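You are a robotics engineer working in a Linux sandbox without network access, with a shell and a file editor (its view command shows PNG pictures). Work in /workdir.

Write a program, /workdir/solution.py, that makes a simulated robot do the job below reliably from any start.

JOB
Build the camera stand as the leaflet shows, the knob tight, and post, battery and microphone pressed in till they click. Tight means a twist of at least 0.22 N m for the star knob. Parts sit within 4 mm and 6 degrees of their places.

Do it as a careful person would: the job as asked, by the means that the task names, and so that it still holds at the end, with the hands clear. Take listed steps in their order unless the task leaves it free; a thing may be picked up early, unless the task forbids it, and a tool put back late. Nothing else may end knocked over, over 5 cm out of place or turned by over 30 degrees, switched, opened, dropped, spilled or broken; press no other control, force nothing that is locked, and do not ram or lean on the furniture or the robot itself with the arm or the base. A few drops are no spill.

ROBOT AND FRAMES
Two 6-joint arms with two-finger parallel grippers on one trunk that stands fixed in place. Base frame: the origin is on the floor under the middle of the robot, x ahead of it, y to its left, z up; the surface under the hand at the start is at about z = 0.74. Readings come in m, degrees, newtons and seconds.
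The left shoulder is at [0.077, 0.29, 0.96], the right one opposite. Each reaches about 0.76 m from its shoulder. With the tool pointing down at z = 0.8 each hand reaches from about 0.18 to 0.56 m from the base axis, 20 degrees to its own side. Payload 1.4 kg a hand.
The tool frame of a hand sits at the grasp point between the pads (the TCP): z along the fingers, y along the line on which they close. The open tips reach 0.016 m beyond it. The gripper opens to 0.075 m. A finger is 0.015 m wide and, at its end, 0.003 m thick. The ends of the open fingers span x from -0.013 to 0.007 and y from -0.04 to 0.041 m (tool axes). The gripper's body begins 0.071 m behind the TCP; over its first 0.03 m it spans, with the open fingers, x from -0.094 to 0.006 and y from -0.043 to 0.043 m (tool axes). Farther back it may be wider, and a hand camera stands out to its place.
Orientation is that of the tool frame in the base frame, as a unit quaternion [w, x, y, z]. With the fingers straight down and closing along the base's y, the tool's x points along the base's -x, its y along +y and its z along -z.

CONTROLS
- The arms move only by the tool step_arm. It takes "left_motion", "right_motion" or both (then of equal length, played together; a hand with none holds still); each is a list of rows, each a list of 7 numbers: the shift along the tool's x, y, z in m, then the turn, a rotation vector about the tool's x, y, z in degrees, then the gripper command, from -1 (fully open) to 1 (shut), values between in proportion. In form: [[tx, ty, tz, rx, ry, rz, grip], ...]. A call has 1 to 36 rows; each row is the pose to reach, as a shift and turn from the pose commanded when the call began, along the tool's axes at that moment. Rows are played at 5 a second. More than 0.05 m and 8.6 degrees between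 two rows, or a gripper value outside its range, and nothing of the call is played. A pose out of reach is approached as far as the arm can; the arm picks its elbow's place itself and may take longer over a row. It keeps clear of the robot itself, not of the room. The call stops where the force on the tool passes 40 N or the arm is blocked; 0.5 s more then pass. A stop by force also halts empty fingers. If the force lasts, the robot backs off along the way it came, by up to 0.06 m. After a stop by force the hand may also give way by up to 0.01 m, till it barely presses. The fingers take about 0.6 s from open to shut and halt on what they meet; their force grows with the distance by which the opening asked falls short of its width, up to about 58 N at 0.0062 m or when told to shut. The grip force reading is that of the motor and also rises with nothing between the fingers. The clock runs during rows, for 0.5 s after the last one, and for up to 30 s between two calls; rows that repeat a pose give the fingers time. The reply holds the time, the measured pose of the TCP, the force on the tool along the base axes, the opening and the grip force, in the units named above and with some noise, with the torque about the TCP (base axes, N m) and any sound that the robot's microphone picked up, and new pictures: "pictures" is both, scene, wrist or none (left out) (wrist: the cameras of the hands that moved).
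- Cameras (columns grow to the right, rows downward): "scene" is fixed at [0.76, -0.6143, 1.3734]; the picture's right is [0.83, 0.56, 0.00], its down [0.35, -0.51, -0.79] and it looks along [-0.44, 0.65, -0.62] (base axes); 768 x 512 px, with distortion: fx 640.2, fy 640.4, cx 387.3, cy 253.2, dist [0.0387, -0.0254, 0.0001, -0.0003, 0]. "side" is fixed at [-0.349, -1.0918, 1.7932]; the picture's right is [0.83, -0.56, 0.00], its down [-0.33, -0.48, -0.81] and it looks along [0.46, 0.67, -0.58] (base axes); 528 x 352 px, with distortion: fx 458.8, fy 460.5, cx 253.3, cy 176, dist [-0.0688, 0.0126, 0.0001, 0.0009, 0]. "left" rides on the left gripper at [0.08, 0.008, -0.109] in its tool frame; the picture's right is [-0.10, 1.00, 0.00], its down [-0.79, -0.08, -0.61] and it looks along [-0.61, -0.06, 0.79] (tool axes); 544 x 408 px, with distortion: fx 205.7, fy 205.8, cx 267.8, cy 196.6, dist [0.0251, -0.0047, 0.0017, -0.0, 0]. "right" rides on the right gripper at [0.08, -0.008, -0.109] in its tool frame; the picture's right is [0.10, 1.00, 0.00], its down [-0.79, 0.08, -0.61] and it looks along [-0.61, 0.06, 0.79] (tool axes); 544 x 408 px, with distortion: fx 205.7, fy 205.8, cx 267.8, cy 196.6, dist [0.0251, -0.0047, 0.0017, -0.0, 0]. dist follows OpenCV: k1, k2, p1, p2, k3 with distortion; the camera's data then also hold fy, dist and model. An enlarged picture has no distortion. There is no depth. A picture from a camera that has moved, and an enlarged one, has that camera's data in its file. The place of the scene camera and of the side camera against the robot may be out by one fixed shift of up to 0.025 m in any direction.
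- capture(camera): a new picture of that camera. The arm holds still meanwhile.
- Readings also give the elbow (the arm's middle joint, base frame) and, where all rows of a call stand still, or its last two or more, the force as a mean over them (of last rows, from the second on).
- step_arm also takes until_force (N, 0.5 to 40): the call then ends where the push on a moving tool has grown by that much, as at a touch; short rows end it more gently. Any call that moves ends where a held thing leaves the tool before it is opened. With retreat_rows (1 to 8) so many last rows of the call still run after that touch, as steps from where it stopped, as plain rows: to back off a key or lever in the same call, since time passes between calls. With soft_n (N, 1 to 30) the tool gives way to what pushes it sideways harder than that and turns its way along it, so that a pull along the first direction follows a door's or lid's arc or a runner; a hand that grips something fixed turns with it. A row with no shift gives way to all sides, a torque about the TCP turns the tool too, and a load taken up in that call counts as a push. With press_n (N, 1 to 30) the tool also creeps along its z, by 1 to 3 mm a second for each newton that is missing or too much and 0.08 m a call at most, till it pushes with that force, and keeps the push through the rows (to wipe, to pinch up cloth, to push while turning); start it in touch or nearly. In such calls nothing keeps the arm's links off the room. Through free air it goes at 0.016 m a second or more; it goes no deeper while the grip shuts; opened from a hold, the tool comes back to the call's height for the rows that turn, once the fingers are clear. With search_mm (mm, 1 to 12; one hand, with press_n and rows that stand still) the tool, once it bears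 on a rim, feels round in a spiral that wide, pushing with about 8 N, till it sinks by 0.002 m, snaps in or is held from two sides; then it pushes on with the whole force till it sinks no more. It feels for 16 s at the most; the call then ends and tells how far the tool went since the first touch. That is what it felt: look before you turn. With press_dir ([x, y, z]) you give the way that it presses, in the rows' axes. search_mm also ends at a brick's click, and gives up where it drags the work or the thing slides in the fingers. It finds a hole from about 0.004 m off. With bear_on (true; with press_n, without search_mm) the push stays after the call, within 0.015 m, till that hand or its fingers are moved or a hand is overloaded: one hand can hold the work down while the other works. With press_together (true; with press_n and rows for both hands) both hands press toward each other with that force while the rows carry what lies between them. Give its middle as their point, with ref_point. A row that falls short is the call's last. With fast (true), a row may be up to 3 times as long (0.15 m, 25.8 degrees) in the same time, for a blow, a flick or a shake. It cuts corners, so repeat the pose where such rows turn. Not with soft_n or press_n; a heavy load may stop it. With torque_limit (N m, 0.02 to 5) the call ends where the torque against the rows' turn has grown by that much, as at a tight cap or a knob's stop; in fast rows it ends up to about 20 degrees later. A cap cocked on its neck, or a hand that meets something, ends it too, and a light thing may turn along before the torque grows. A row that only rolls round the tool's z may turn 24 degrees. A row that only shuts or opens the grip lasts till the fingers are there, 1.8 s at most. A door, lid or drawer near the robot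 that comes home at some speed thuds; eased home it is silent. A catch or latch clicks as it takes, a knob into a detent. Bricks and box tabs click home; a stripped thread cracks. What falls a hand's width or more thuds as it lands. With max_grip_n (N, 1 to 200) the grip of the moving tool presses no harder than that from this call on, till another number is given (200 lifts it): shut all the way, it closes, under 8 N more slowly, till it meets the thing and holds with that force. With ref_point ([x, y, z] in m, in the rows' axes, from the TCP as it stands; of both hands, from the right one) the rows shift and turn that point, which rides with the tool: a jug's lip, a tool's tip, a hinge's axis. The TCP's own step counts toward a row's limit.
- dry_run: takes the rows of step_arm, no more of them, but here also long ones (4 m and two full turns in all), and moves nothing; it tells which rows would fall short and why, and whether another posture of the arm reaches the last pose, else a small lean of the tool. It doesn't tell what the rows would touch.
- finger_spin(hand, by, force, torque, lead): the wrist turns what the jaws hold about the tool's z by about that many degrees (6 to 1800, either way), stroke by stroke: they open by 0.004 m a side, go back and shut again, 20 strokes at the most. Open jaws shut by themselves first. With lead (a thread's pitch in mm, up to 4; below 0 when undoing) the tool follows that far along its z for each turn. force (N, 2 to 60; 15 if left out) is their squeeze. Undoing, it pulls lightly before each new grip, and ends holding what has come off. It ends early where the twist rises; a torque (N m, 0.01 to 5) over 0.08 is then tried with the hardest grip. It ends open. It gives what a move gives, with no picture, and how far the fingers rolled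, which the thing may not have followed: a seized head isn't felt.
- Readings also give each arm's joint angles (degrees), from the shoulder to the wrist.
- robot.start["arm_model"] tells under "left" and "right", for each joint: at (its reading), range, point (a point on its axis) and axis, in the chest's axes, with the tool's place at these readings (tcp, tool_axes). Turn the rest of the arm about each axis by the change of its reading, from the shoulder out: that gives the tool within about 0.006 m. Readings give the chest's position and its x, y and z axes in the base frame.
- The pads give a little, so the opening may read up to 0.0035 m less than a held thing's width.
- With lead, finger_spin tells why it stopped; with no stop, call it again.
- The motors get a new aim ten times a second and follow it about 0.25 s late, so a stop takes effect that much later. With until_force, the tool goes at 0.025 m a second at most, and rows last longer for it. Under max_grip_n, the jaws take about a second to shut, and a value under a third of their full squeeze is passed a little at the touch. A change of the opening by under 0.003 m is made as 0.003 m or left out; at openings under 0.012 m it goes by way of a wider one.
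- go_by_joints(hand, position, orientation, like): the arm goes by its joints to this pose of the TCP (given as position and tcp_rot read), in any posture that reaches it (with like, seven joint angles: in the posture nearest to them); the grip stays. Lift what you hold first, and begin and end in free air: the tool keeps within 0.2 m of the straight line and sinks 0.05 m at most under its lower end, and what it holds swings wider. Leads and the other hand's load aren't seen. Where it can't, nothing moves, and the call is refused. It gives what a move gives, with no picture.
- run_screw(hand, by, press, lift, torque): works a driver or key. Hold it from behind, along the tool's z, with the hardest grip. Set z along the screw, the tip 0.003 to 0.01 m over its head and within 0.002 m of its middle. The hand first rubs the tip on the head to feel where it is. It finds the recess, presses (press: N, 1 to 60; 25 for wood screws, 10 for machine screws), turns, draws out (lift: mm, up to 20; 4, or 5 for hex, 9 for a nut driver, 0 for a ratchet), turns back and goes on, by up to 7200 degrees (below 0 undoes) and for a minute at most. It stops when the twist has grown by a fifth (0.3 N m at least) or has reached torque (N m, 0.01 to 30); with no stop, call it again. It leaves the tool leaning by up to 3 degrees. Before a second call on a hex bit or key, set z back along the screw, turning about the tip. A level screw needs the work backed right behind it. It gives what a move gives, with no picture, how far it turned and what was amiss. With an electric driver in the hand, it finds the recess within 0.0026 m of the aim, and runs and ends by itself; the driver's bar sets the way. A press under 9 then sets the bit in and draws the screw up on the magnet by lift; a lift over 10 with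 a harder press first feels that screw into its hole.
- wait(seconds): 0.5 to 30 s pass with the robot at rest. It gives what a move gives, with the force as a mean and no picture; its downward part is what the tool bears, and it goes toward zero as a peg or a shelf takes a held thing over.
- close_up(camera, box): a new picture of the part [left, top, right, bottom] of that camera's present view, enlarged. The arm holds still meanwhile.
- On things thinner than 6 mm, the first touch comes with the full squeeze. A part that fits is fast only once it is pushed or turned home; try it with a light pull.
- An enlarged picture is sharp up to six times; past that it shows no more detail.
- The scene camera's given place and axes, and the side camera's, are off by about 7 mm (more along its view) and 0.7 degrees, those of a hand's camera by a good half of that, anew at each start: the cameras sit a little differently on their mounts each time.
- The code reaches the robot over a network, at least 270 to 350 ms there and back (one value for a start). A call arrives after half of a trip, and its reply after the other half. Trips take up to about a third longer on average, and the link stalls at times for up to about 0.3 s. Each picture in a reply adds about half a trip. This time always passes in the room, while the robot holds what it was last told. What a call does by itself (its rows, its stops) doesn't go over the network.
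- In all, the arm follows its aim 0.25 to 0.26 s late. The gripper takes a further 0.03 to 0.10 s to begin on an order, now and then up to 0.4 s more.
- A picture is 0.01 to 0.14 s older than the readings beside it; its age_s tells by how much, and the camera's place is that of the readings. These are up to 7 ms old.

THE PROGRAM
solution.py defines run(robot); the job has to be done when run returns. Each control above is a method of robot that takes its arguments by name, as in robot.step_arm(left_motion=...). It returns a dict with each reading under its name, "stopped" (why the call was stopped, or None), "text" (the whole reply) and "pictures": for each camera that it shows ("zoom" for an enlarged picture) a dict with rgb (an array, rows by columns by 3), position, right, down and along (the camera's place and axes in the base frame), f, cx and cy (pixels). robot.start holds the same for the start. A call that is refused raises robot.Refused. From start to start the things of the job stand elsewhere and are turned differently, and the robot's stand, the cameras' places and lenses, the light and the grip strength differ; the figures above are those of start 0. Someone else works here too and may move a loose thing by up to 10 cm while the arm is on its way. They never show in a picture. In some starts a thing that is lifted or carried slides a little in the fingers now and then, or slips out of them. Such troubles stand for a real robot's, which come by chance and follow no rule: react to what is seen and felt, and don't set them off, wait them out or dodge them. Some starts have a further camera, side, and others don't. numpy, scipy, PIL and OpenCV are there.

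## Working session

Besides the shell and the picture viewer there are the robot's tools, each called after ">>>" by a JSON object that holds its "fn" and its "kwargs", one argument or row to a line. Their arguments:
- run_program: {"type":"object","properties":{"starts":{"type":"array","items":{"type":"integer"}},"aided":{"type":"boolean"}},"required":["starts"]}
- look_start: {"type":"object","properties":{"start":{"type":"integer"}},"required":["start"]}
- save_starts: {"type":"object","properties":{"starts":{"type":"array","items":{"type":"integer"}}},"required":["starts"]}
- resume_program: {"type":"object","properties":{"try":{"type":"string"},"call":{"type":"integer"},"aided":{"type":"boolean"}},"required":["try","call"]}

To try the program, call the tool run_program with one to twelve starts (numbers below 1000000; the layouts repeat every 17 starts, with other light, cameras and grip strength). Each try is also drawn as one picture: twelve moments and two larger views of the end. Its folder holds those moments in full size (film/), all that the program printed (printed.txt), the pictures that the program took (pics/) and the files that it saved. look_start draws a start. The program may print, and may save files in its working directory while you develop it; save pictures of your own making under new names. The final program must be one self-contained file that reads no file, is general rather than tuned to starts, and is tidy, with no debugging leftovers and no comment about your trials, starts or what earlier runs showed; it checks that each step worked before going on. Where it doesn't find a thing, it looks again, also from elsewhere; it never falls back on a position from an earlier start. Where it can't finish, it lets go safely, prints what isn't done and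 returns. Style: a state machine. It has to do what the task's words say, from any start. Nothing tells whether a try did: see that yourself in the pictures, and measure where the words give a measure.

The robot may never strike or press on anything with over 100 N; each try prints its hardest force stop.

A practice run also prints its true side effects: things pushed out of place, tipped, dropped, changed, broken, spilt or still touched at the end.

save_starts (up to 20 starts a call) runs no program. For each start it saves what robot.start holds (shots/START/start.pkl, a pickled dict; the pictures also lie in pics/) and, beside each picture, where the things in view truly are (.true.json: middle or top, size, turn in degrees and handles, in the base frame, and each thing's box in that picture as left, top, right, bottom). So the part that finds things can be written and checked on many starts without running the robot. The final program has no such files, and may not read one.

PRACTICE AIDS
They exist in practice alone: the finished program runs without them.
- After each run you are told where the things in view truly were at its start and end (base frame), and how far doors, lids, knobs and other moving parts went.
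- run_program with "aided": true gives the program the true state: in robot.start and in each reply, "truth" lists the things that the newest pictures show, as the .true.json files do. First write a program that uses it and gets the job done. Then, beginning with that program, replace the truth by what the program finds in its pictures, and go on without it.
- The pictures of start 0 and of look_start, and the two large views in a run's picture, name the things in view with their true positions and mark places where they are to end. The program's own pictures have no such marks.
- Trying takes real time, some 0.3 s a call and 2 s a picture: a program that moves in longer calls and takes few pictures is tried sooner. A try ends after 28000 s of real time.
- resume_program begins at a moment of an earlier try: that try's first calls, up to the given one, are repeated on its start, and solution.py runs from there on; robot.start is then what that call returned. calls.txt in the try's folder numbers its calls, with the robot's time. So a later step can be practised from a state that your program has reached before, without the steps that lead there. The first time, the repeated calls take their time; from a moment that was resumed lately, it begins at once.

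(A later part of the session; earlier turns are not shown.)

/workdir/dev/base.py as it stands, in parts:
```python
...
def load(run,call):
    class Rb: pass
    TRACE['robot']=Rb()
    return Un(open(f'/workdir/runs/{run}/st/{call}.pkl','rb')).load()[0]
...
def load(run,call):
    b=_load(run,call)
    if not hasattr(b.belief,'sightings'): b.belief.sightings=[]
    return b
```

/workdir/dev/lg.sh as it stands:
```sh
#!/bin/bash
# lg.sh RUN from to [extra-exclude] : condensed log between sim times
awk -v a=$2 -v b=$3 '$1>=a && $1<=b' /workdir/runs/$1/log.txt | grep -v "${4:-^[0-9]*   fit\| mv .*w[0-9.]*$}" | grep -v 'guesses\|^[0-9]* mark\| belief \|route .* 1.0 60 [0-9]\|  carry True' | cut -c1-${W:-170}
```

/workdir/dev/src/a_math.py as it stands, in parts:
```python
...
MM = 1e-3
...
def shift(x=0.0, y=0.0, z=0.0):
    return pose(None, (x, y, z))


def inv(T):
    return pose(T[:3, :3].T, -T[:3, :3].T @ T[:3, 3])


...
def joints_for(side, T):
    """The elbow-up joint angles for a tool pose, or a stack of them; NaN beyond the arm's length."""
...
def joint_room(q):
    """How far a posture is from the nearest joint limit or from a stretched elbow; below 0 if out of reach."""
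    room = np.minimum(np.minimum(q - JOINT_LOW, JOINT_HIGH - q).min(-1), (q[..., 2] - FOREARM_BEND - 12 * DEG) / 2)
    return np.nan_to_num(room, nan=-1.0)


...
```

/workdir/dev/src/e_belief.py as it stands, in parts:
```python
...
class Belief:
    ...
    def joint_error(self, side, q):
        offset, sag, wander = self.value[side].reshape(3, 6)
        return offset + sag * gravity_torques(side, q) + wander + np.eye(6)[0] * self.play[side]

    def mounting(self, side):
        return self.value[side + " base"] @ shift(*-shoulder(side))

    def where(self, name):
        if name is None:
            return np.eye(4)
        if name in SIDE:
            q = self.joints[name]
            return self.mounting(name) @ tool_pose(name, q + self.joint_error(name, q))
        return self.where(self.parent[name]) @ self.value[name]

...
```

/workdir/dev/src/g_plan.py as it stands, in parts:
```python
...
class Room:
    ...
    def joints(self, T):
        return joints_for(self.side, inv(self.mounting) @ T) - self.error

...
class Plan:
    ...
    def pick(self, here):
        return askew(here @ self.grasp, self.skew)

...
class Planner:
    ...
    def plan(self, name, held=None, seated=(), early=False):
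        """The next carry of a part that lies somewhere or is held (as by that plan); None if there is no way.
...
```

```bash
cd /workdir; for r in runs/026*; do echo == $r; grep -E '!!|left the tool|leant|thud|out of reach' $r/log.txt | cut -c1-200 | head -20; done; W=190 dev/lg.sh 026_start81 870 1100 | head -70
```

```text
== runs/026_start59
342 !! MISHAP the spacer has slid in the fingers
350 !! MISHAP the spacer has slid in the fingers
904 !! MISHAP the camera is not where it was
== runs/026_start65
160     mv r 34 [493.8 -55.8 808.6] lead [   4.75  -20.6     7.68   10.46    2.5  -116.68] F [ 0.5 -0.2  0.1] w0.0 stopped in row 7 (right hand): the held thing left the tool; the commanded pose is no
162 !! MISHAP stopped in row 7 (right hand): the held thing left the tool; the commanded pose is now the measured one
859 !! MISHAP the camera is not seen in the hand
== runs/026_start71
== runs/026_start72
229 !! MISHAP the lamp has slid in the fingers
862 !! MISHAP the camera has slid in the fingers
== runs/026_start73
879 !! MISHAP the battery did not click
932 !! MISHAP the microphone cannot be taken as planned
== runs/026_start74
317 !! MISHAP the knob is not where it was
692 !! MISHAP the camera cannot be taken as planned
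== runs/026_start76
290 !! MISHAP the spacer has slid in the fingers
== runs/026_start77
== runs/026_start80
== runs/026_start81
820     mv r 33 [ 429.5 -226.6  855.3] lead [ 0.62  4.68  3.89 -8.16  0.44  0.9 ] F [ 0.  -0.2  2.4] w0.0 heard: thud stopped in row 29 (right hand): the held thing left the tool; the commanded pose i
823 !! MISHAP stopped in row 29 (right hand): the held thing left the tool; the commanded pose is now the measured one
928 !! MISHAP out of reach
947 !! MISHAP out of reach
961 !! MISHAP out of reach
976 !! MISHAP out of reach
990 !! MISHAP out of reach
1004 !! MISHAP out of reach
1019 !! MISHAP out of reach
1028 !! MISHAP out of reach
1040 !! MISHAP out of reach
1053 !! MISHAP out of reach
== runs/026_start83
597     mv l 2 [491.7  61.4 946.7] lead [ 0.13  1.6   0.96  0.9   0.93 -0.49] F [ 2.3 -0.9  1.1] w51.9 left hand out of reach, approached as far as the arm can: row 1 (row 1: the arm can't take that p
634     mv l 2 [491.4  62.6 945.9] lead [ 0.1   2.02  0.26  1.29  0.61 -0.8 ] F [ 2.4 -0.9  0.7] w52.2 left hand out of reach, approached as far as the arm can: row 1 (row 1: the arm can't take that p
655     mv l 2 [491.5  62.7 945.7] lead [ 0.11  2.16  0.12  1.47  0.75 -1.43] F [ 2.1 -1.   0.8] w52.1 left hand out of reach, approached as far as the arm can: row 1 (row 1: the arm can't take that p
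730     mv l 2 [491.8  62.  943.3] lead [-0.26  1.79  0.76  1.03  0.63 -0.17] F [ 1.8 -0.8  1. ] w52.2 left hand out of reach, approached as far as the arm can: row 1 (row 1: the arm can't take that p
== runs/026_start84
318 !! MISHAP the knob is not where it was
806     mv r 14 [362.8 -62.5 994.5] lead [ -9.67 -12.11  60.7  -38.37  -6.08 -30.22] F [-1.2  0.  -0.6] w46.7 stopped in row 4 (right hand): the held thing left the tool; the commanded pose is now the
809 !! MISHAP stopped in row 4 (right hand): the held thing left the tool; the commanded pose is now the measured one
904 == approach camera call 406
906 route left 1.0 60 None False k=0 [ 285.  254. 1032.] plate 50 block 50 [ 291. -217.  838.] trunk 3 mate 24
906 route left 0.36 120 3 False 
928 !! MISHAP out of reach
928 == recover camera call 414
934 == next_step camera call 416
934 == look_ahead camera call 417
934 == choose camera call 417
934 plan camera 0 False ('left', 8.6, 0.056, [0.0, -8.0, 56.0], 'skew', -10, 'tilt', 14, None)
939 == approach camera call 418
947 !! MISHAP out of reach
947 == recover camera call 426
951 == next_step camera call 428
951 == look_ahead camera call 429
951 == choose camera call 429
951 plan camera 0 False ('left', 8.6, 0.056, [0.0, -8.0, 56.0], 'skew', -10, 'tilt', 14, None)
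951 == approach camera call 429
961 !! MISHAP out of reach
961 == recover camera call 437
966 == next_step camera call 439
966 == look_ahead camera call 440
966 == choose camera call 440
966 plan camera 0 False ('left', 8.61, 0.056, [0.0, -8.0, 56.0], 'skew', -10, 'tilt', 14, None)
966 == approach camera call 440
976 !! MISHAP out of reach
976 == recover camera call 448
980 == next_step camera call 450
980 == look_ahead camera call 451
980 == choose camera call 451
980 plan camera 0 False ('left', 8.59, 0.056, [0.0, -8.0, 56.0], 'skew', -10, 'tilt', 14, None)
980 == approach camera call 451
990 !! MISHAP out of reach
990 == recover camera call 459
994 == next_step camera call 461
994 == look_ahead camera call 462
994 == choose camera call 462
994 plan camera 0 False ('left', 8.59, 0.056, [0.0, -8.0, 56.0], 'skew', -10, 'tilt', 14, None)
994 == approach camera call 462
1004 !! MISHAP out of reach
1004 == recover camera call 470
1008 == next_step camera call 472
1008 == look_ahead camera call 473
1008 == choose camera call 473
1008 plan camera 0 False ('left', 8.6, 0.056, [0.0, -8.0, 56.0], 'skew', -10, 'tilt', 14, None)
1008 == approach camera call 473
1019 !! MISHAP out of reach
1019 == recover camera call 481
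1023 == next_step camera call 483
1023 == look_ahead camera call 484
1023 == choose camera call 484
1023 plan camera 0 False ('left', 8.59, 0.056, [0.0, -8.0, 56.0], 'skew', -10, 'tilt', 14, None)
1023 == approach camera call 484
1028 !! MISHAP out of reach
1028 == recover camera call 490
1035 == next_step camera call 492
1035 == look_ahead camera call 493
1035 == choose camera call 493
1035 plan camera 0 False ('left', 8.6, 0.056, [0.0, -8.0, 56.0], 'skew', -10, 'tilt', 14, None)
1035 == approach camera call 493
1040 !! MISHAP out of reach
1040 == recover camera call 499
1046 == next_step camera call 501
1046 == look_ahead camera call 502
1046 == choose camera call 502
1046 plan camera 0 False ('left', 8.49, 0.056, [0.0, -8.0, 56.0], 'skew', -10, 'tilt', 14, None)
1050 == approach camera call 503
1053 !! MISHAP out of reach
1053 == recover camera call 509
1059 == next_step camera call 511
1059 == give_up camera call 511
```

View /workdir/runs/026_start81/film.png

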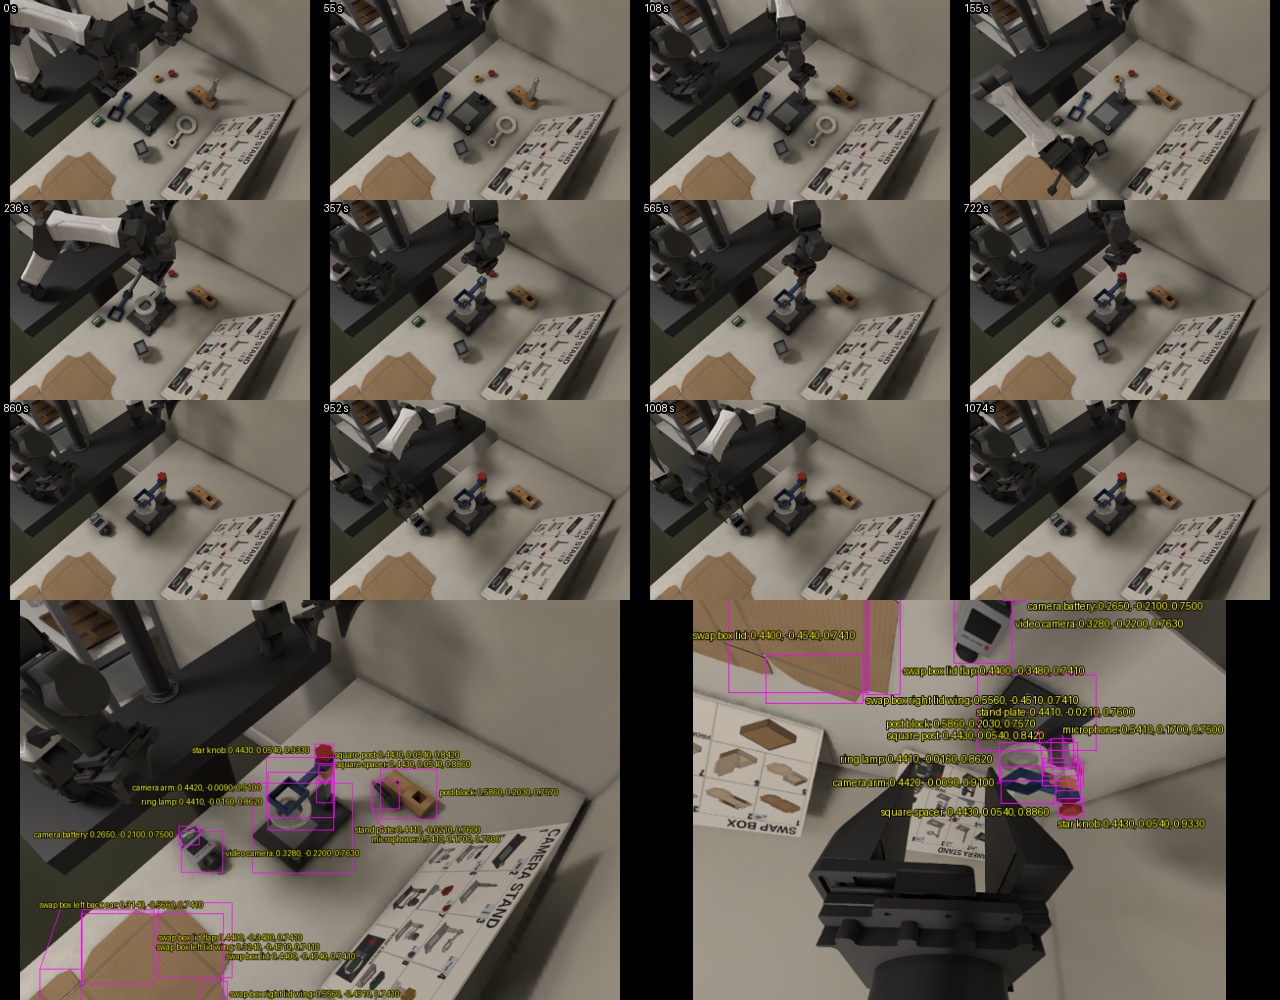

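```bash
cd /workdir; W=190 dev/lg.sh 026_start81 795 950 'xxx' | grep -v ' mv .*w[0-9.]*$' | grep -v 'fit.*\(plate\|block\)' | head -90
```

```text
796   fit 160 right camera OK  s0.64 n346 seen0.88 sur0.7 tint0.91 c0.00 [ 0.4 -0.4  0.4] [-0.  -0.2 -0. ] 
802   fit 161 right camera OK  s0.56 n341 seen0.87 sur2.4 tint0.86 c0.00 [ 1.2 -1.3 -0.1] [-0.1 -0.1 -0.1] 
802 pick miss [-1.4   0.49 -1.73] [ 0.06 -0.18 -0.11]
806   shifted camera plate
806   fit 162 right camera OK  s0.56 n322 seen0.87 sur1.0 tint0.89 c0.00 [-0.9  1.2  0.4] [-0.  -0.   0.3] 
806 pick miss [2.16 0.1  0.61] [0.06 0.12 0.29]
806 == grasp camera call 367
808 grasped 0.0456 0.046
811 == carry camera call 369
811   fit 163 right camera OK  s0.57 n348 seen0.89 sur0.6 tint0.89 c0.00 [-0.1 -0.4 -0. ] [ 1.6 -0.   0.1] 
811   fit 164 scene camera OK  s0.53 n209 seen0.48 sur2.1 tint0.98 c0.00 [ 0.7 -0.6 -1.8] [ 0.   0.3 -0.1] 
811 plan camera 0 False ('right', 3.75, 0.046, [-5.0, -0.0, 61.0], 'skew', 0, 'tilt', 22, [0.43, -0.23])
820     mv r 33 [ 429.5 -226.6  855.3] lead [ 0.62  4.68  3.89 -8.16  0.44  0.9 ] F [ 0.  -0.2  2.4] w0.0 heard: thud stopped in row 29 (right hand): the held thing left the tool; the comman
823 !! MISHAP stopped in row 29 (right hand): the held thing left the tool; the commanded pose is now the measured one
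823 == recover camera call 374
824 == retrieve camera call 375
828   fit 165 scene camera BAD s0.08 n469 seen1.00 sur1.8 tint0.67 c0.00 [ 4.2  4.8 -0.8] [-10.3   1.5  -0. ] judge
828   fit 165 scene camera BAD s0.27 n304 seen1.00 sur2.1 tint0.96 c0.00 [-4.  11.   1.7] [5.9 7.8 1.5] judge
828   fit 165 scene camera BAD s0.24 n398 seen1.00 sur1.0 tint0.95 c0.00 [-0.9  3.1 -0.2] [5.8 2.4 3.5] judge
828   fit 165 scene camera BAD s0.46 n53 seen0.12 sur3.6 tint1.00 c0.00 [-23.9   7.7   2.7] [4.5 6.8 3.6] judge
828   fit 165 scene camera BAD s0.31 n204 seen0.82 sur4.6 tint0.87 c0.00 [ 6.3 29.8 -0.5] [13.9 -0.6 -0.7] judge
828   fit 165 scene camera BAD s0.32 n287 seen0.95 sur2.1 tint0.97 c0.00 [ 6.1 -0.3 -0.6] [ -5.1 -12.3   2.2] judge
828   fit 165 scene camera BAD s0.27 n263 seen1.00 sur3.1 tint0.98 c0.00 [-12.5   8.7   2.8] [15.4 -4.4 -3.2] judge
828   fit 165 scene camera OK  s0.43 n252 seen0.99 sur3.7 tint0.98 c0.00 [-8.1 14.7  1.1] [14.1 16.8 -0.7] judge
828   fit 165 scene camera BAD s0.36 n379 seen0.89 sur2.1 tint0.94 c0.00 [-1.3  7.4  1.2] [12.6 -1.4 -5.2] judge
828   fit 165 scene camera OK  s0.46 n390 seen0.90 sur4.0 tint0.99 c0.00 [  6.6 -22.1   0.1] [14.5 -4.7  3.5] judge
828   fit 166 scene camera OK  s0.51 n448 seen0.94 sur2.4 tint0.93 c0.00 [ 0.5 -7.   0.2] [14.7 -3.4 -0.8] judge
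828   fit 166 scene camera OK  s0.51 n448 seen0.94 sur2.2 tint0.93 c0.00 [-0.1 -0.1  0.2] [14.7 -3.4  0. ] judge
828   fit 166 scene camera BAD s0.27 n416 seen0.92 sur2.3 tint0.99 c0.00 [ 7.  -6.1  0.4] [-12.3   4.    2.1] judge
828   fit 166 scene camera BAD s0.31 n412 seen0.91 sur3.4 tint0.99 c0.00 [-13.6  -6.9   3.3] [14.9 -6.9 -0.8] judge
828   fit 166 scene camera BAD s0.38 n302 seen0.99 sur2.8 tint0.97 c0.00 [ 9.9 -8.6  0.7] [15.  -1.7  0.6] judge
828   fit 166 scene camera OK  s0.55 n320 seen0.91 sur2.4 tint0.94 c0.00 [ 2.4 -1.4  0.1] [14.9  6.3  1.9] judge
828   fit 166 scene camera BAD s0.17 n407 seen0.90 sur2.1 tint0.98 c0.00 [ -0.7 -13.5  -3.5] [ 4.2 -1.1  1.8] judge
828   fit 166 scene camera BAD s0.38 n287 seen0.92 sur2.9 tint0.94 c0.00 [-11.   -9.9   0.3] [15.   2.4  0.9] judge
828   fit 166 scene camera BAD s0.39 n282 seen0.91 sur3.3 tint0.94 c0.00 [-16.9  -8.4  -0.2] [15.1 -0.7  0.1] judge
828   fit 166 scene camera BAD s0.41 n294 seen0.95 sur2.6 tint0.98 c0.00 [ 8.4 -2.3  1.3] [15.1 -5.9 -0.6] judge
828   fit 166 scene camera OK  s0.51 n448 seen0.94 sur2.2 tint0.93 c0.00 [-0.1 -0.1  0.2] [14.7 -3.4  0. ] judge
828   fit 166 scene camera OK  s0.49 n476 seen1.00 sur4.7 tint0.74 c0.00 [26.9  4.9  1.8] [-6.2 17.5  1.4] judge
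828   fit 166 scene camera BAD s0.39 n281 seen0.96 sur2.6 tint0.99 c0.00 [  3.2 -12.    1.4] [15.1  0.2  0.3] judge
828   fit 166 scene camera BAD s0.37 n222 seen0.93 sur2.6 tint0.99 c0.00 [-9.5 -5.8 -0.9] [14.9  1.3  0.6] judge
828   fit 167 scene camera OK  s0.49 n473 seen1.00 sur2.6 tint0.93 c0.00 [-7.7 -6.7  1.2] [14.8 -0.4  2.4] judge
828   fit 167 scene camera OK  s0.49 n474 seen1.00 sur2.1 tint0.93 c0.00 [-0.9 -0.1  1.3] [14.8  0.9  0.1] judge
828   fit 167 scene camera BAD s0.20 n443 seen1.00 sur3.3 tint0.94 c0.00 [  0.9 -22.7   0. ] [ 6.1 -2.8 -1.1] judge
828   fit 167 scene camera BAD s0.26 n465 seen1.00 sur3.4 tint0.95 c0.00 [10.   0.6 -3.7] [-2.4 20.9  0.2] judge
828   fit 167 scene camera BAD s0.40 n433 seen0.99 sur2.7 tint0.93 c0.00 [-6.8  0.1  1.8] [-4.7 17.5  1.3] judge
828   fit 167 scene camera BAD s0.28 n304 seen1.00 sur3.8 tint0.89 c0.00 [15.2  4.2  1.6] [-7.1 19.9  1.3] judge
828   fit 167 scene camera BAD s0.23 n232 seen0.97 sur3.2 tint0.95 c0.00 [-13.3 -12.4  -0.2] [ 4.2 12.7  4.6] judge
828   fit 167 scene camera OK  s0.49 n474 seen1.00 sur2.1 tint0.93 c0.00 [-0.8 -0.   0.9] [14.8  1.3  0.8] judge
828   fit 167 scene camera BAD s0.21 n428 seen1.00 sur1.4 tint0.95 c0.00 [8.3 3.4 2.2] [ 3.1  2.  -0.9] judge
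828   fit 167 scene camera OK  s0.53 n375 seen1.00 sur2.5 tint0.77 c0.00 [-1.3  2.8  1.2] [ 3.3 17.3 -0.5] judge
828   fit 167 scene camera BAD s0.30 n252 seen0.98 sur3.5 tint0.97 c0.00 [ 0.6 17.7  1.2] [-2.1 17.4  0.3] judge
828   fit 167 scene camera BAD s0.28 n226 seen0.98 sur3.6 tint0.98 c0.00 [-16.2  -2.5   1.3] [10.4 15.3  2.6] judge
828   fit 167 scene camera BAD s0.34 n283 seen1.00 sur2.7 tint0.97 c0.00 [ 6.6 -0.9  3.6] [-4.7 17.7  1.1] judge
828   fit 167 scene camera BAD s0.36 n236 seen1.00 sur2.4 tint0.98 c0.00 [-0.  -2.7 -0.8] [15.3 -3.7 -5.2] judge
828   fit 168 right camera BAD s0.17 n410 seen0.94 sur2.4 tint0.97 c0.00 [-5.4 -0.2 -9.5] [-0.3 -0.1  0. ] 
828   fit 169 left camera BAD s0.11 n192 seen0.64 sur1.7 tint0.93 c0.00 [ 1.  -1.9  3.7] [ 0.  -0.3 -0.4] 
828 verdicts camera 0.55 [False, False, None] up [ 0.96  0.11 -0.26]
828   fit 165 scene camera BAD s0.31 n384 seen1.00 sur1.0 tint0.82 c0.00 [-2.3 -3.5 -0. ] [ 0.  -0.   3.5] judge
828   fit 165 scene camera BAD s0.19 n467 seen1.00 sur1.8 tint0.88 c0.00 [-4.1 -3.2 -0. ] [ 0. -0.  8.] judge
828   fit 165 scene camera BAD s0.24 n165 seen0.37 sur3.1 tint0.79 c0.00 [-6.9 12.  -0. ] [0.  0.  3.3] judge
828   fit 165 scene camera BAD s0.29 n414 seen1.00 sur1.1 tint0.95 c0.00 [-0.4  2.9 -0. ] [-0.   0.  -5.2] judge
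828   fit 170 scene camera BAD s0.23 n384 seen1.00 sur0.7 tint0.70 c0.00 [-1.7  1.7  0.1] [0. 0. 3.] judge
828   fit 171 scene camera BAD s0.19 n466 seen1.00 sur1.4 tint0.87 c0.00 [-3.6  0.7 -0. ] [-0.1  0.   7.2] judge
828   fit 165 scene camera BAD s0.27 n304 seen1.00 sur2.1 tint0.96 c0.00 [-4.  11.   1.7] [5.9 7.8 1.4] judge
828   fit 165 scene camera BAD s0.24 n398 seen1.00 sur1.0 tint0.95 c0.00 [-0.9  3.1 -0.3] [5.8 2.4 3.5] judge
828   fit 165 scene camera BAD s0.22 n444 seen1.00 sur3.1 tint0.57 c0.00 [-18.7   5.6   0.1] [ 8.  11.   4.2] judge
828   fit 165 scene camera OK  s0.45 n157 seen0.74 sur1.0 tint0.82 c0.00 [-2.3  0.1 -0.3] [5.  3.2 5.2] judge
828   fit 165 scene camera OK  s0.41 n384 seen1.00 sur1.5 tint0.86 c0.00 [-3.   1.4 -0.1] [6.8 6.3 4.6] judge
828   fit 165 scene camera BAD s0.32 n287 seen0.95 sur2.1 tint0.97 c0.00 [ 6.1 -0.2 -0.5] [ -5.  -12.4   2.1] judge
828   fit 165 scene camera BAD s0.27 n263 seen1.00 sur3.1 tint0.98 c0.00 [-12.5   8.7   2.8] [15.4 -4.4 -3.2] judge
828   fit 165 scene camera OK  s0.43 n252 seen0.99 sur3.7 tint0.98 c0.00 [-8.1 14.7  1.1] [14.1 16.8 -0.7] judge
828   fit 165 scene camera BAD s0.36 n379 seen0.89 sur2.1 tint0.94 c0.00 [-1.3  7.4  1.2] [12.5 -1.4 -5.2] judge
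828   fit 165 scene camera BAD s0.29 n352 seen0.80 sur2.5 tint0.99 c0.00 [-10.2  -7.9   0.2] [-8.4  7.4 -8.1] judge
828   fit 172 scene camera BAD s0.25 n186 seen0.85 sur1.3 tint0.59 c0.00 [2.  1.2 0.7] [ 4.9  5.7 -6.5] judge
828   fit 173 scene camera BAD s0.28 n252 seen1.00 sur2.8 tint0.98 c0.00 [ 0.4 -1.4 -1.6] [11.7 14.9 -0.8] judge
828   fit 174 scene camera BAD s0.36 n384 seen1.00 sur1.6 tint0.73 c0.00 [6.5 0.1 4.4] [ 5.1 -2.6 -0.5] judge
859   fit 175 scene camera BAD s0.07 n471 seen1.00 sur2.1 tint0.60 c0.00 [ 5.9  6.  -0.4] [-10.5  -1.5   6.8] judge
859   fit 175 scene camera BAD s0.29 n254 seen1.00 sur2.1 tint0.94 c0.00 [-6.6  4.4 -0.2] [ 7.1  8.7 11.2] judge
859   fit 175 scene camera BAD s0.33 n424 seen1.00 sur3.0 tint0.95 c0.00 [-17.2   5.5   2.6] [12.5 -1.1  4.9] judge
859   fit 175 scene camera BAD s0.33 n455 seen0.98 sur1.9 tint0.95 c0.00 [ 0.7  2.3 -2.8] [  6.2 -10.6   1.2] judge
859   fit 175 scene camera BAD s0.38 n472 seen1.00 sur1.4 tint0.98 c0.00 [ 4.3  5.4 -0.1] [ 2.1  6.9 -0.4] judge
859   fit 175 scene camera BAD s0.36 n307 seen0.72 sur3.8 tint1.00 c0.00 [-16.6  10.5   3.1] [-5.7 18.5 -9.8] judge
859   fit 175 scene camera BAD s0.28 n267 seen0.98 sur2.8 tint0.96 c0.00 [-8.8  1.4 -0.4] [ 5.  17.4 -0.5] judge
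859   fit 175 scene camera BAD s0.34 n377 seen0.89 sur1.7 tint0.98 c0.00 [1.3 2.9 1.2] [11.5  1.3 -4.1] judge
859   fit 175 scene camera OK  s0.55 n354 seen0.82 sur2.7 tint1.00 c0.00 [-0.2 13.3  1.3] [14.4  2.5 -5.8] judge
859   fit 175 scene camera BAD s0.35 n426 seen1.00 sur2.8 tint0.95 c0.00 [-12.8   8.7   2.5] [13.1 -3.7  4.1] judge
859   fit 179 scene camera OK  s0.59 n407 seen0.86 sur2.5 tint0.97 c0.00 [-1.  -6.9  0.3] [14.8  5.6  0.3] judge
859   fit 179 scene camera OK  s0.59 n403 seen0.85 sur2.3 tint0.97 c0.00 [ 0.  -0.1  0.2] [14.8  5.9  0. ] judge
859   fit 179 scene camera BAD s0.24 n465 seen1.00 sur3.6 tint0.98 c0.00 [  9.5 -13.7  -4.2] [17.9  3.9 -0.4] judge
859   fit 179 scene camera BAD s0.33 n407 seen0.86 sur2.6 tint0.99 c0.00 [ 7.7 -4.8 -0.9] [15.1  3.1 -0.7] judge
```

```bash
cd /workdir; sed -n '/^class Grasps/,/^class Planner/p' dev/src/g_plan.py | sed -n '25,90p'; grep -n 'def joint_room' -A8 dev/src/a_math.py;  grep -n 'def joints_for' -A32 dev/src/a_math.py; grep -n 'JOINT_LOW' dev/src/a_math.py; grep -n 'def joint_error' -A12 dev/src/e_belief.py
```

```text
    def fits(self, G, width):
        """Whether the hand has room round the part itself."""
        return self.gap(G, np.vstack([finger_points(width + 2 * MM), HAND_BALLS + [0, 0, 0, 2 * MM]])) > -MM

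    def snugness(self, G, width):
        """The drawback of fingers that come close to another piece of the part, or of pads that barely bear."""
        wide = self.gap(G, finger_points(width + SPARE_OPENING))
        shut = self.gap(G @ shift(-3 * MM, 0, 3 * MM), finger_points(width + 2 * MM))
        return 0.4 * max(3 - wide / MM, 0) + 0.8 * max(-shut / MM, 0) + 4 * max(0.25 - self.purchase(G, width), 0)

    def purchase(self, G, width):
        """The share of the pads that bears on the part."""
        pads = (apply(G, self.PAD + sign * (width / 2 - 3.4 * MM) * Y) for sign in (-1, 1))
        return min((self.part.shape.distance(pad) < 0).mean() for pad in pads)

    def add(self, G, width, cost):
        self.poses = np.concatenate([self.poses, [G]])
        self.widths, self.costs = np.append(self.widths, width), np.append(self.costs, cost)

    def suit(self, T):
        """Which of them come from above and keep the hand off the floor, for the part at this pose."""
        tools = T @ self.poses
        tips = np.array([(7, 0, 15, 1), (-5, 0, 15, 1), (-17, 0, 0, 1)]) * [MM, MM, MM, 1]
        slope = np.abs(tools[:, 2, 1])
        lowest = (tools[:, 2] @ tips.T).min(1) - slope * (self.widths / 2 + 5 * MM)
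        floor = max(TABLE, apply(T, self.part.shape.corners)[:, 2].min() - MM)
        body = (tools[:, 2, :3] @ HAND_BALLS[:, :3].T - HAND_BALLS[:, 3]).min(1) + tools[:, 2, 3]
        return ((tools[:, 2, 2] < -0.2) & (slope < self.steepest) & (lowest > floor + 0.8 * MM)
                & (body > TABLE + 3 * MM))


class Plan:
    """One carry of a part: by which hand, how held, and where to (a likeness of its seat, or a spot on the table).

    A small part may be taken askew by a turn about the upright; it comes round as the fingers close.
    """

    def __init__(self, side, grasp, width, cost, skew, likeness, spot):
        self.side, self.grasp, self.width, self.cost, self.skew = side, grasp, width, cost, skew
        self.likeness, self.spot = likeness, spot

    def pick(self, here):
        return askew(here @ self.grasp, self.skew)

    def opening(self, here):
        return opening_for(self.width, here @ self.grasp, self.skew)


def askew(tools, skew):
    turned = tools.copy()
    turned[..., :3, :3] = rz(skew) @ tools[..., :3, :3]
    return turned


def opening_for(width, tool, skew=0.0):
    """How wide to come at a part; less so where one finger is nearer to the table than the other."""
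    spare = SPARE_OPENING if abs(tool[2, 1]) < 0.2 else SPARE_OPENING / 2
    return min(width / np.cos(skew) + spare + 0.02 * abs(np.tan(skew)), FULL_OPENING)


class Planner:
173:def joint_room(q):
174-    """How far a posture is from the nearest joint limit or from a stretched elbow; below 0 if out of reach."""
175-    room = np.minimum(np.minimum(q - JOINT_LOW, JOINT_HIGH - q).min(-1), (q[..., 2] - FOREARM_BEND - 12 * DEG) / 2)
176-    return np.nan_to_num(room, nan=-1.0)
177-
178-
179-def downward(position, heading=0.0, tilt=0.0):
180-    """A tool pose whose fingers point down and lean by tilt toward heading; the camera is behind."""
181-    return pose(rz(heading) @ ry(-tilt) @ np.diag([-1.0, 1, -1]), position)
151:def joints_for(side, T):
152-    """The elbow-up joint angles for a tool pose, or a stack of them; NaN beyond the arm's length."""
153-    s = SIDE[side]
154-    x, z = T[..., :3, 0], T[..., :3, 2]
155-    wrist = T[..., :3, 3] - 0.044 * x - 0.1663 * z - shoulder(side)
156-    heading = np.arctan2(wrist[..., 1], wrist[..., 0])
157-    cos, sin = np.cos(heading), np.sin(heading)
158-    pitch = wrap(np.arctan2(cos * z[..., 0] + sin * z[..., 1], z[..., 2]) - 2.6) + 2.6
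159-    q5 = np.arccos(np.clip(s * (cos * z[..., 1] - sin * z[..., 0]), -1, 1))
160-    out = np.hypot(wrist[..., 0], wrist[..., 1]) - 0.02 - 0.074 * np.sin(pitch)
161-    up = wrist[..., 2] - 0.074 * np.cos(pitch)
162-    c = (out * out + up * up - UPPER_ARM ** 2 - FOREARM ** 2) / (2 * UPPER_ARM * FOREARM)
163-    elbow = np.arccos(np.where(np.abs(c) <= 1, c, np.nan))
164-    q2 = np.arctan2(out, up) - np.arctan2(FOREARM * np.sin(elbow), UPPER_ARM + FOREARM * c)
165-    q3 = elbow + FOREARM_BEND
166-    ahead, across = cos * x[..., 0] + sin * x[..., 1], cos * x[..., 1] - sin * x[..., 0]
167-    level = ahead * np.cos(pitch) - x[..., 2] * np.sin(pitch)
168-    upward = ahead * np.sin(pitch) + x[..., 2] * np.cos(pitch)
169-    q6 = np.arctan2(s * np.sin(q5) * across - np.cos(q5) * upward, level)
170-    return np.stack([s * heading, q2, q3, pitch - q2 - q3, q5, q6], -1)
171-
172-
173-def joint_room(q):
174-    """How far a posture is from the nearest joint limit or from a stretched elbow; below 0 if out of reach."""
175-    room = np.minimum(np.minimum(q - JOINT_LOW, JOINT_HIGH - q).min(-1), (q[..., 2] - FOREARM_BEND - 12 * DEG) / 2)
176-    return np.nan_to_num(room, nan=-1.0)
177-
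178-
179-def downward(position, heading=0.0, tilt=0.0):
180-    """A tool pose whose fingers point down and lean by tilt toward heading; the camera is behind."""
181-    return pose(rz(heading) @ ry(-tilt) @ np.diag([-1.0, 1, -1]), position)
119:JOINT_LOW = np.radians([-148, -88, 2, -88, 2, -118])
175:    room = np.minimum(np.minimum(q - JOINT_LOW, JOINT_HIGH - q).min(-1), (q[..., 2] - FOREARM_BEND - 12 * DEG) / 2)
93:    def joint_error(self, side, q):
94-        offset, sag, wander = self.value[side].reshape(3, 6)
95-        return offset + sag * gravity_torques(side, q) + wander + np.eye(6)[0] * self.play[side]
96-
97-    def mounting(self, side):
98-        return self.value[side + " base"] @ shift(*-shoulder(side))
99-
100-    def where(self, name):
101-        if name is None:
102-            return np.eye(4)
103-        if name in SIDE:
104-            q = self.joints[name]
105-            return self.mounting(name) @ tool_pose(name, q + self.joint_error(name, q))
```

```bash
cd /workdir; W=190 dev/lg.sh 026_start81 860 950 'xxx' | grep -v ' mv .*w[0-9.]*$' | grep -v 'fit.*\(plate\|block\)\|judge' | head -50; sed -n 119,121p dev/src/a_math.py; cd dev; python3 - <<'E'
exec(open('base.py').read())
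b=load('026_start81',418);name,plan,side=b.name,b.plan,b.side
room=b.planner.room(side);pick=plan.pick(b.belief.where(name))
print('cam',b.belief.where(name).round(3));print('err',np.degrees(room.error))
for back in (0,13,26,40,60):
    T=pick@shift(z=-back*MM);q=room.joints(T);q0=joints_for(side,inv(b.belief.mounting(side))@T)
    print(back,T[:3,3].round(3),np.degrees(q),np.degrees(joint_room(q)).round(2),'true',np.degrees(joint_room(q0)).round(2),np.degrees(b.belief.joint_error(side,q0)))
E
```

```text
904 == approach camera call 406
906 route left 1.0 60 None False k=0 [ 285.  254. 1032.] plate 50 block 50 [ 291. -217.  838.] trunk 3 mate 24
906 route left 0.36 120 3 False 
928   fit 193 left camera OK  s0.49 n179 seen1.00 sur1.7 tint0.91 c0.00 [ 1.9 -0.1 -2.1] [ 0.3 -0.5  0.1] 
928   fit 194 scene camera BAD s0.38 n307 seen1.00 sur1.0 tint0.91 c0.00 [ 0.1 -0.2  0.2] [-0.4 -0.2 -0.1] 
928   fit 195 side camera OK  s0.61 n219 seen0.49 sur1.1 tint0.99 c0.00 [-1.1 -0.6  2. ] [-0.5  0.2  0.1] 
928 !! MISHAP out of reach
928 == recover camera call 414
934 == next_step camera call 416
934 == look_ahead camera call 417
934 == choose camera call 417
934 plan camera 0 False ('left', 8.6, 0.056, [0.0, -8.0, 56.0], 'skew', -10, 'tilt', 14, None)
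939 == approach camera call 418
942   fit 198 left camera OK  s0.49 n186 seen1.00 sur0.8 tint0.92 c0.00 [-0.1 -0.  -0.3] [ 0.2  0.2 -0.1] 
942   fit 199 scene camera BAD s0.38 n307 seen1.00 sur1.1 tint0.92 c0.00 [ 0.  -0.2  0.1] [ 0.1 -0.3 -0.1] 
942   fit 200 side camera OK  s0.58 n196 seen0.44 sur0.6 tint0.98 c0.00 [-0.5 -0.4  1. ] [-0.2  0.1  0.1] 
947   fit 201 left camera OK  s0.53 n202 seen1.00 sur1.0 tint0.72 c0.00 [-0.   0.4 -0.5] [ 0.2 -0.3 -0.1] 
947 !! MISHAP out of reach
947 == recover camera call 426
JOINT_LOW = np.radians([-148, -88, 2, -88, 2, -118])
JOINT_HIGH = np.radians([173, 118, 175, 88, 178, 118])
UPPER_ARM, FOREARM, FOREARM_BEND = 0.264, np.hypot(0.06, 0.245), np.arctan2(0.06, 0.245)Traceback (most recent call last):
  File "<stdin>", line 2, in <module>
  File "<string>", line 35, in load
  File "<string>", line 32, in load
FileNotFoundError: [Errno 2] No such file or directory: '/workdir/runs/026_start81/st/418.pkl'
```

```bash
cd /workdir/dev; ls ../runs/026_start81/st | sort -n | tail -22 | tr '\n' ' '; grep -n 'def trace_state' -A6 src/_dev.py; python3 - <<'E'
exec(open('base.py').read())
b=load('026_start81',417);b.plan=b.planner.plan(b.name);b.side=b.plan.side;name,plan,side=b.name,b.plan,b.side
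room=b.planner.room(side);pick=plan.pick(b.belief.where(name))
print('cam',b.belief.where(name).round(3));print('err',np.degrees(room.error))
for back in (0,13,26,40,60):
    T=pick@shift(z=-back*MM);q=room.joints(T);q0=joints_for(side,inv(b.belief.mounting(side))@T)
    print(back,T[:3,3].round(3),np.degrees(q),np.degrees(joint_room(q)).round(2),'true',np.degrees(joint_room(q0)).round(2),np.degrees(b.belief.joint_error(side,q0)))
E
```

```text
369.pkl 374.pkl 405.pkl 414.pkl 417.pkl 426.pkl 429.pkl 437.pkl 440.pkl 448.pkl 451.pkl 459.pkl 462.pkl 470.pkl 473.pkl 481.pkl 484.pkl 490.pkl 493.pkl 499.pkl 502.pkl 509.pkl 41:def trace_state(b,state):
42-    TRACE['state']=state.__name__;trace('==',state.__name__,b.name,'call',b.robot.n)
43-    if state.__name__ in ('choose','align','tighten','press','turn','recover','search','carry','finish'):
44-        g,l=b.planner.grasps,b.sight.lenses;b.planner.grasps={}
45-        import copy
46-        b.sight.lenses={}
47-        for k,v in l.items():
cam [[-0.01 -0.01 -1.    0.36]
 [ 1.   -0.   -0.01 -0.22]
 [-0.   -1.    0.01  0.76]
 [ 0.    0.    0.    1.  ]]
err [-0.19  0.95  0.36  0.92  0.52 -3.01]
0 [ 0.31 -0.22  0.77] [  72.08   72.02   40.77   58.43  101.11 -115.46] 2.54 true -0.47 [-0.19  0.97  0.36  0.91  0.51 -3.01]
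13 [ 0.3  -0.22  0.79] [  72.37   70.38   41.14   59.76  101.14 -115.17] 2.83 true -0.19 [-0.19  0.96  0.36  0.91  0.51 -3.01]
26 [ 0.3  -0.22  0.8 ] [  72.65   68.9    41.2    61.24  101.18 -114.88] 3.12 true 0.1 [-0.19  0.96  0.36  0.91  0.51 -3.01]
40 [ 0.3  -0.22  0.81] [  72.96   67.47   40.91   63.02  101.21 -114.57] 3.43 true 0.42 [-0.19  0.96  0.36  0.91  0.51 -3.01]
60 [ 0.29 -0.22  0.83] [  73.41   65.76   39.84   65.89  101.26 -114.11] 3.89 true 0.87 [-0.19  0.96  0.36  0.91  0.51 -3.01]
```

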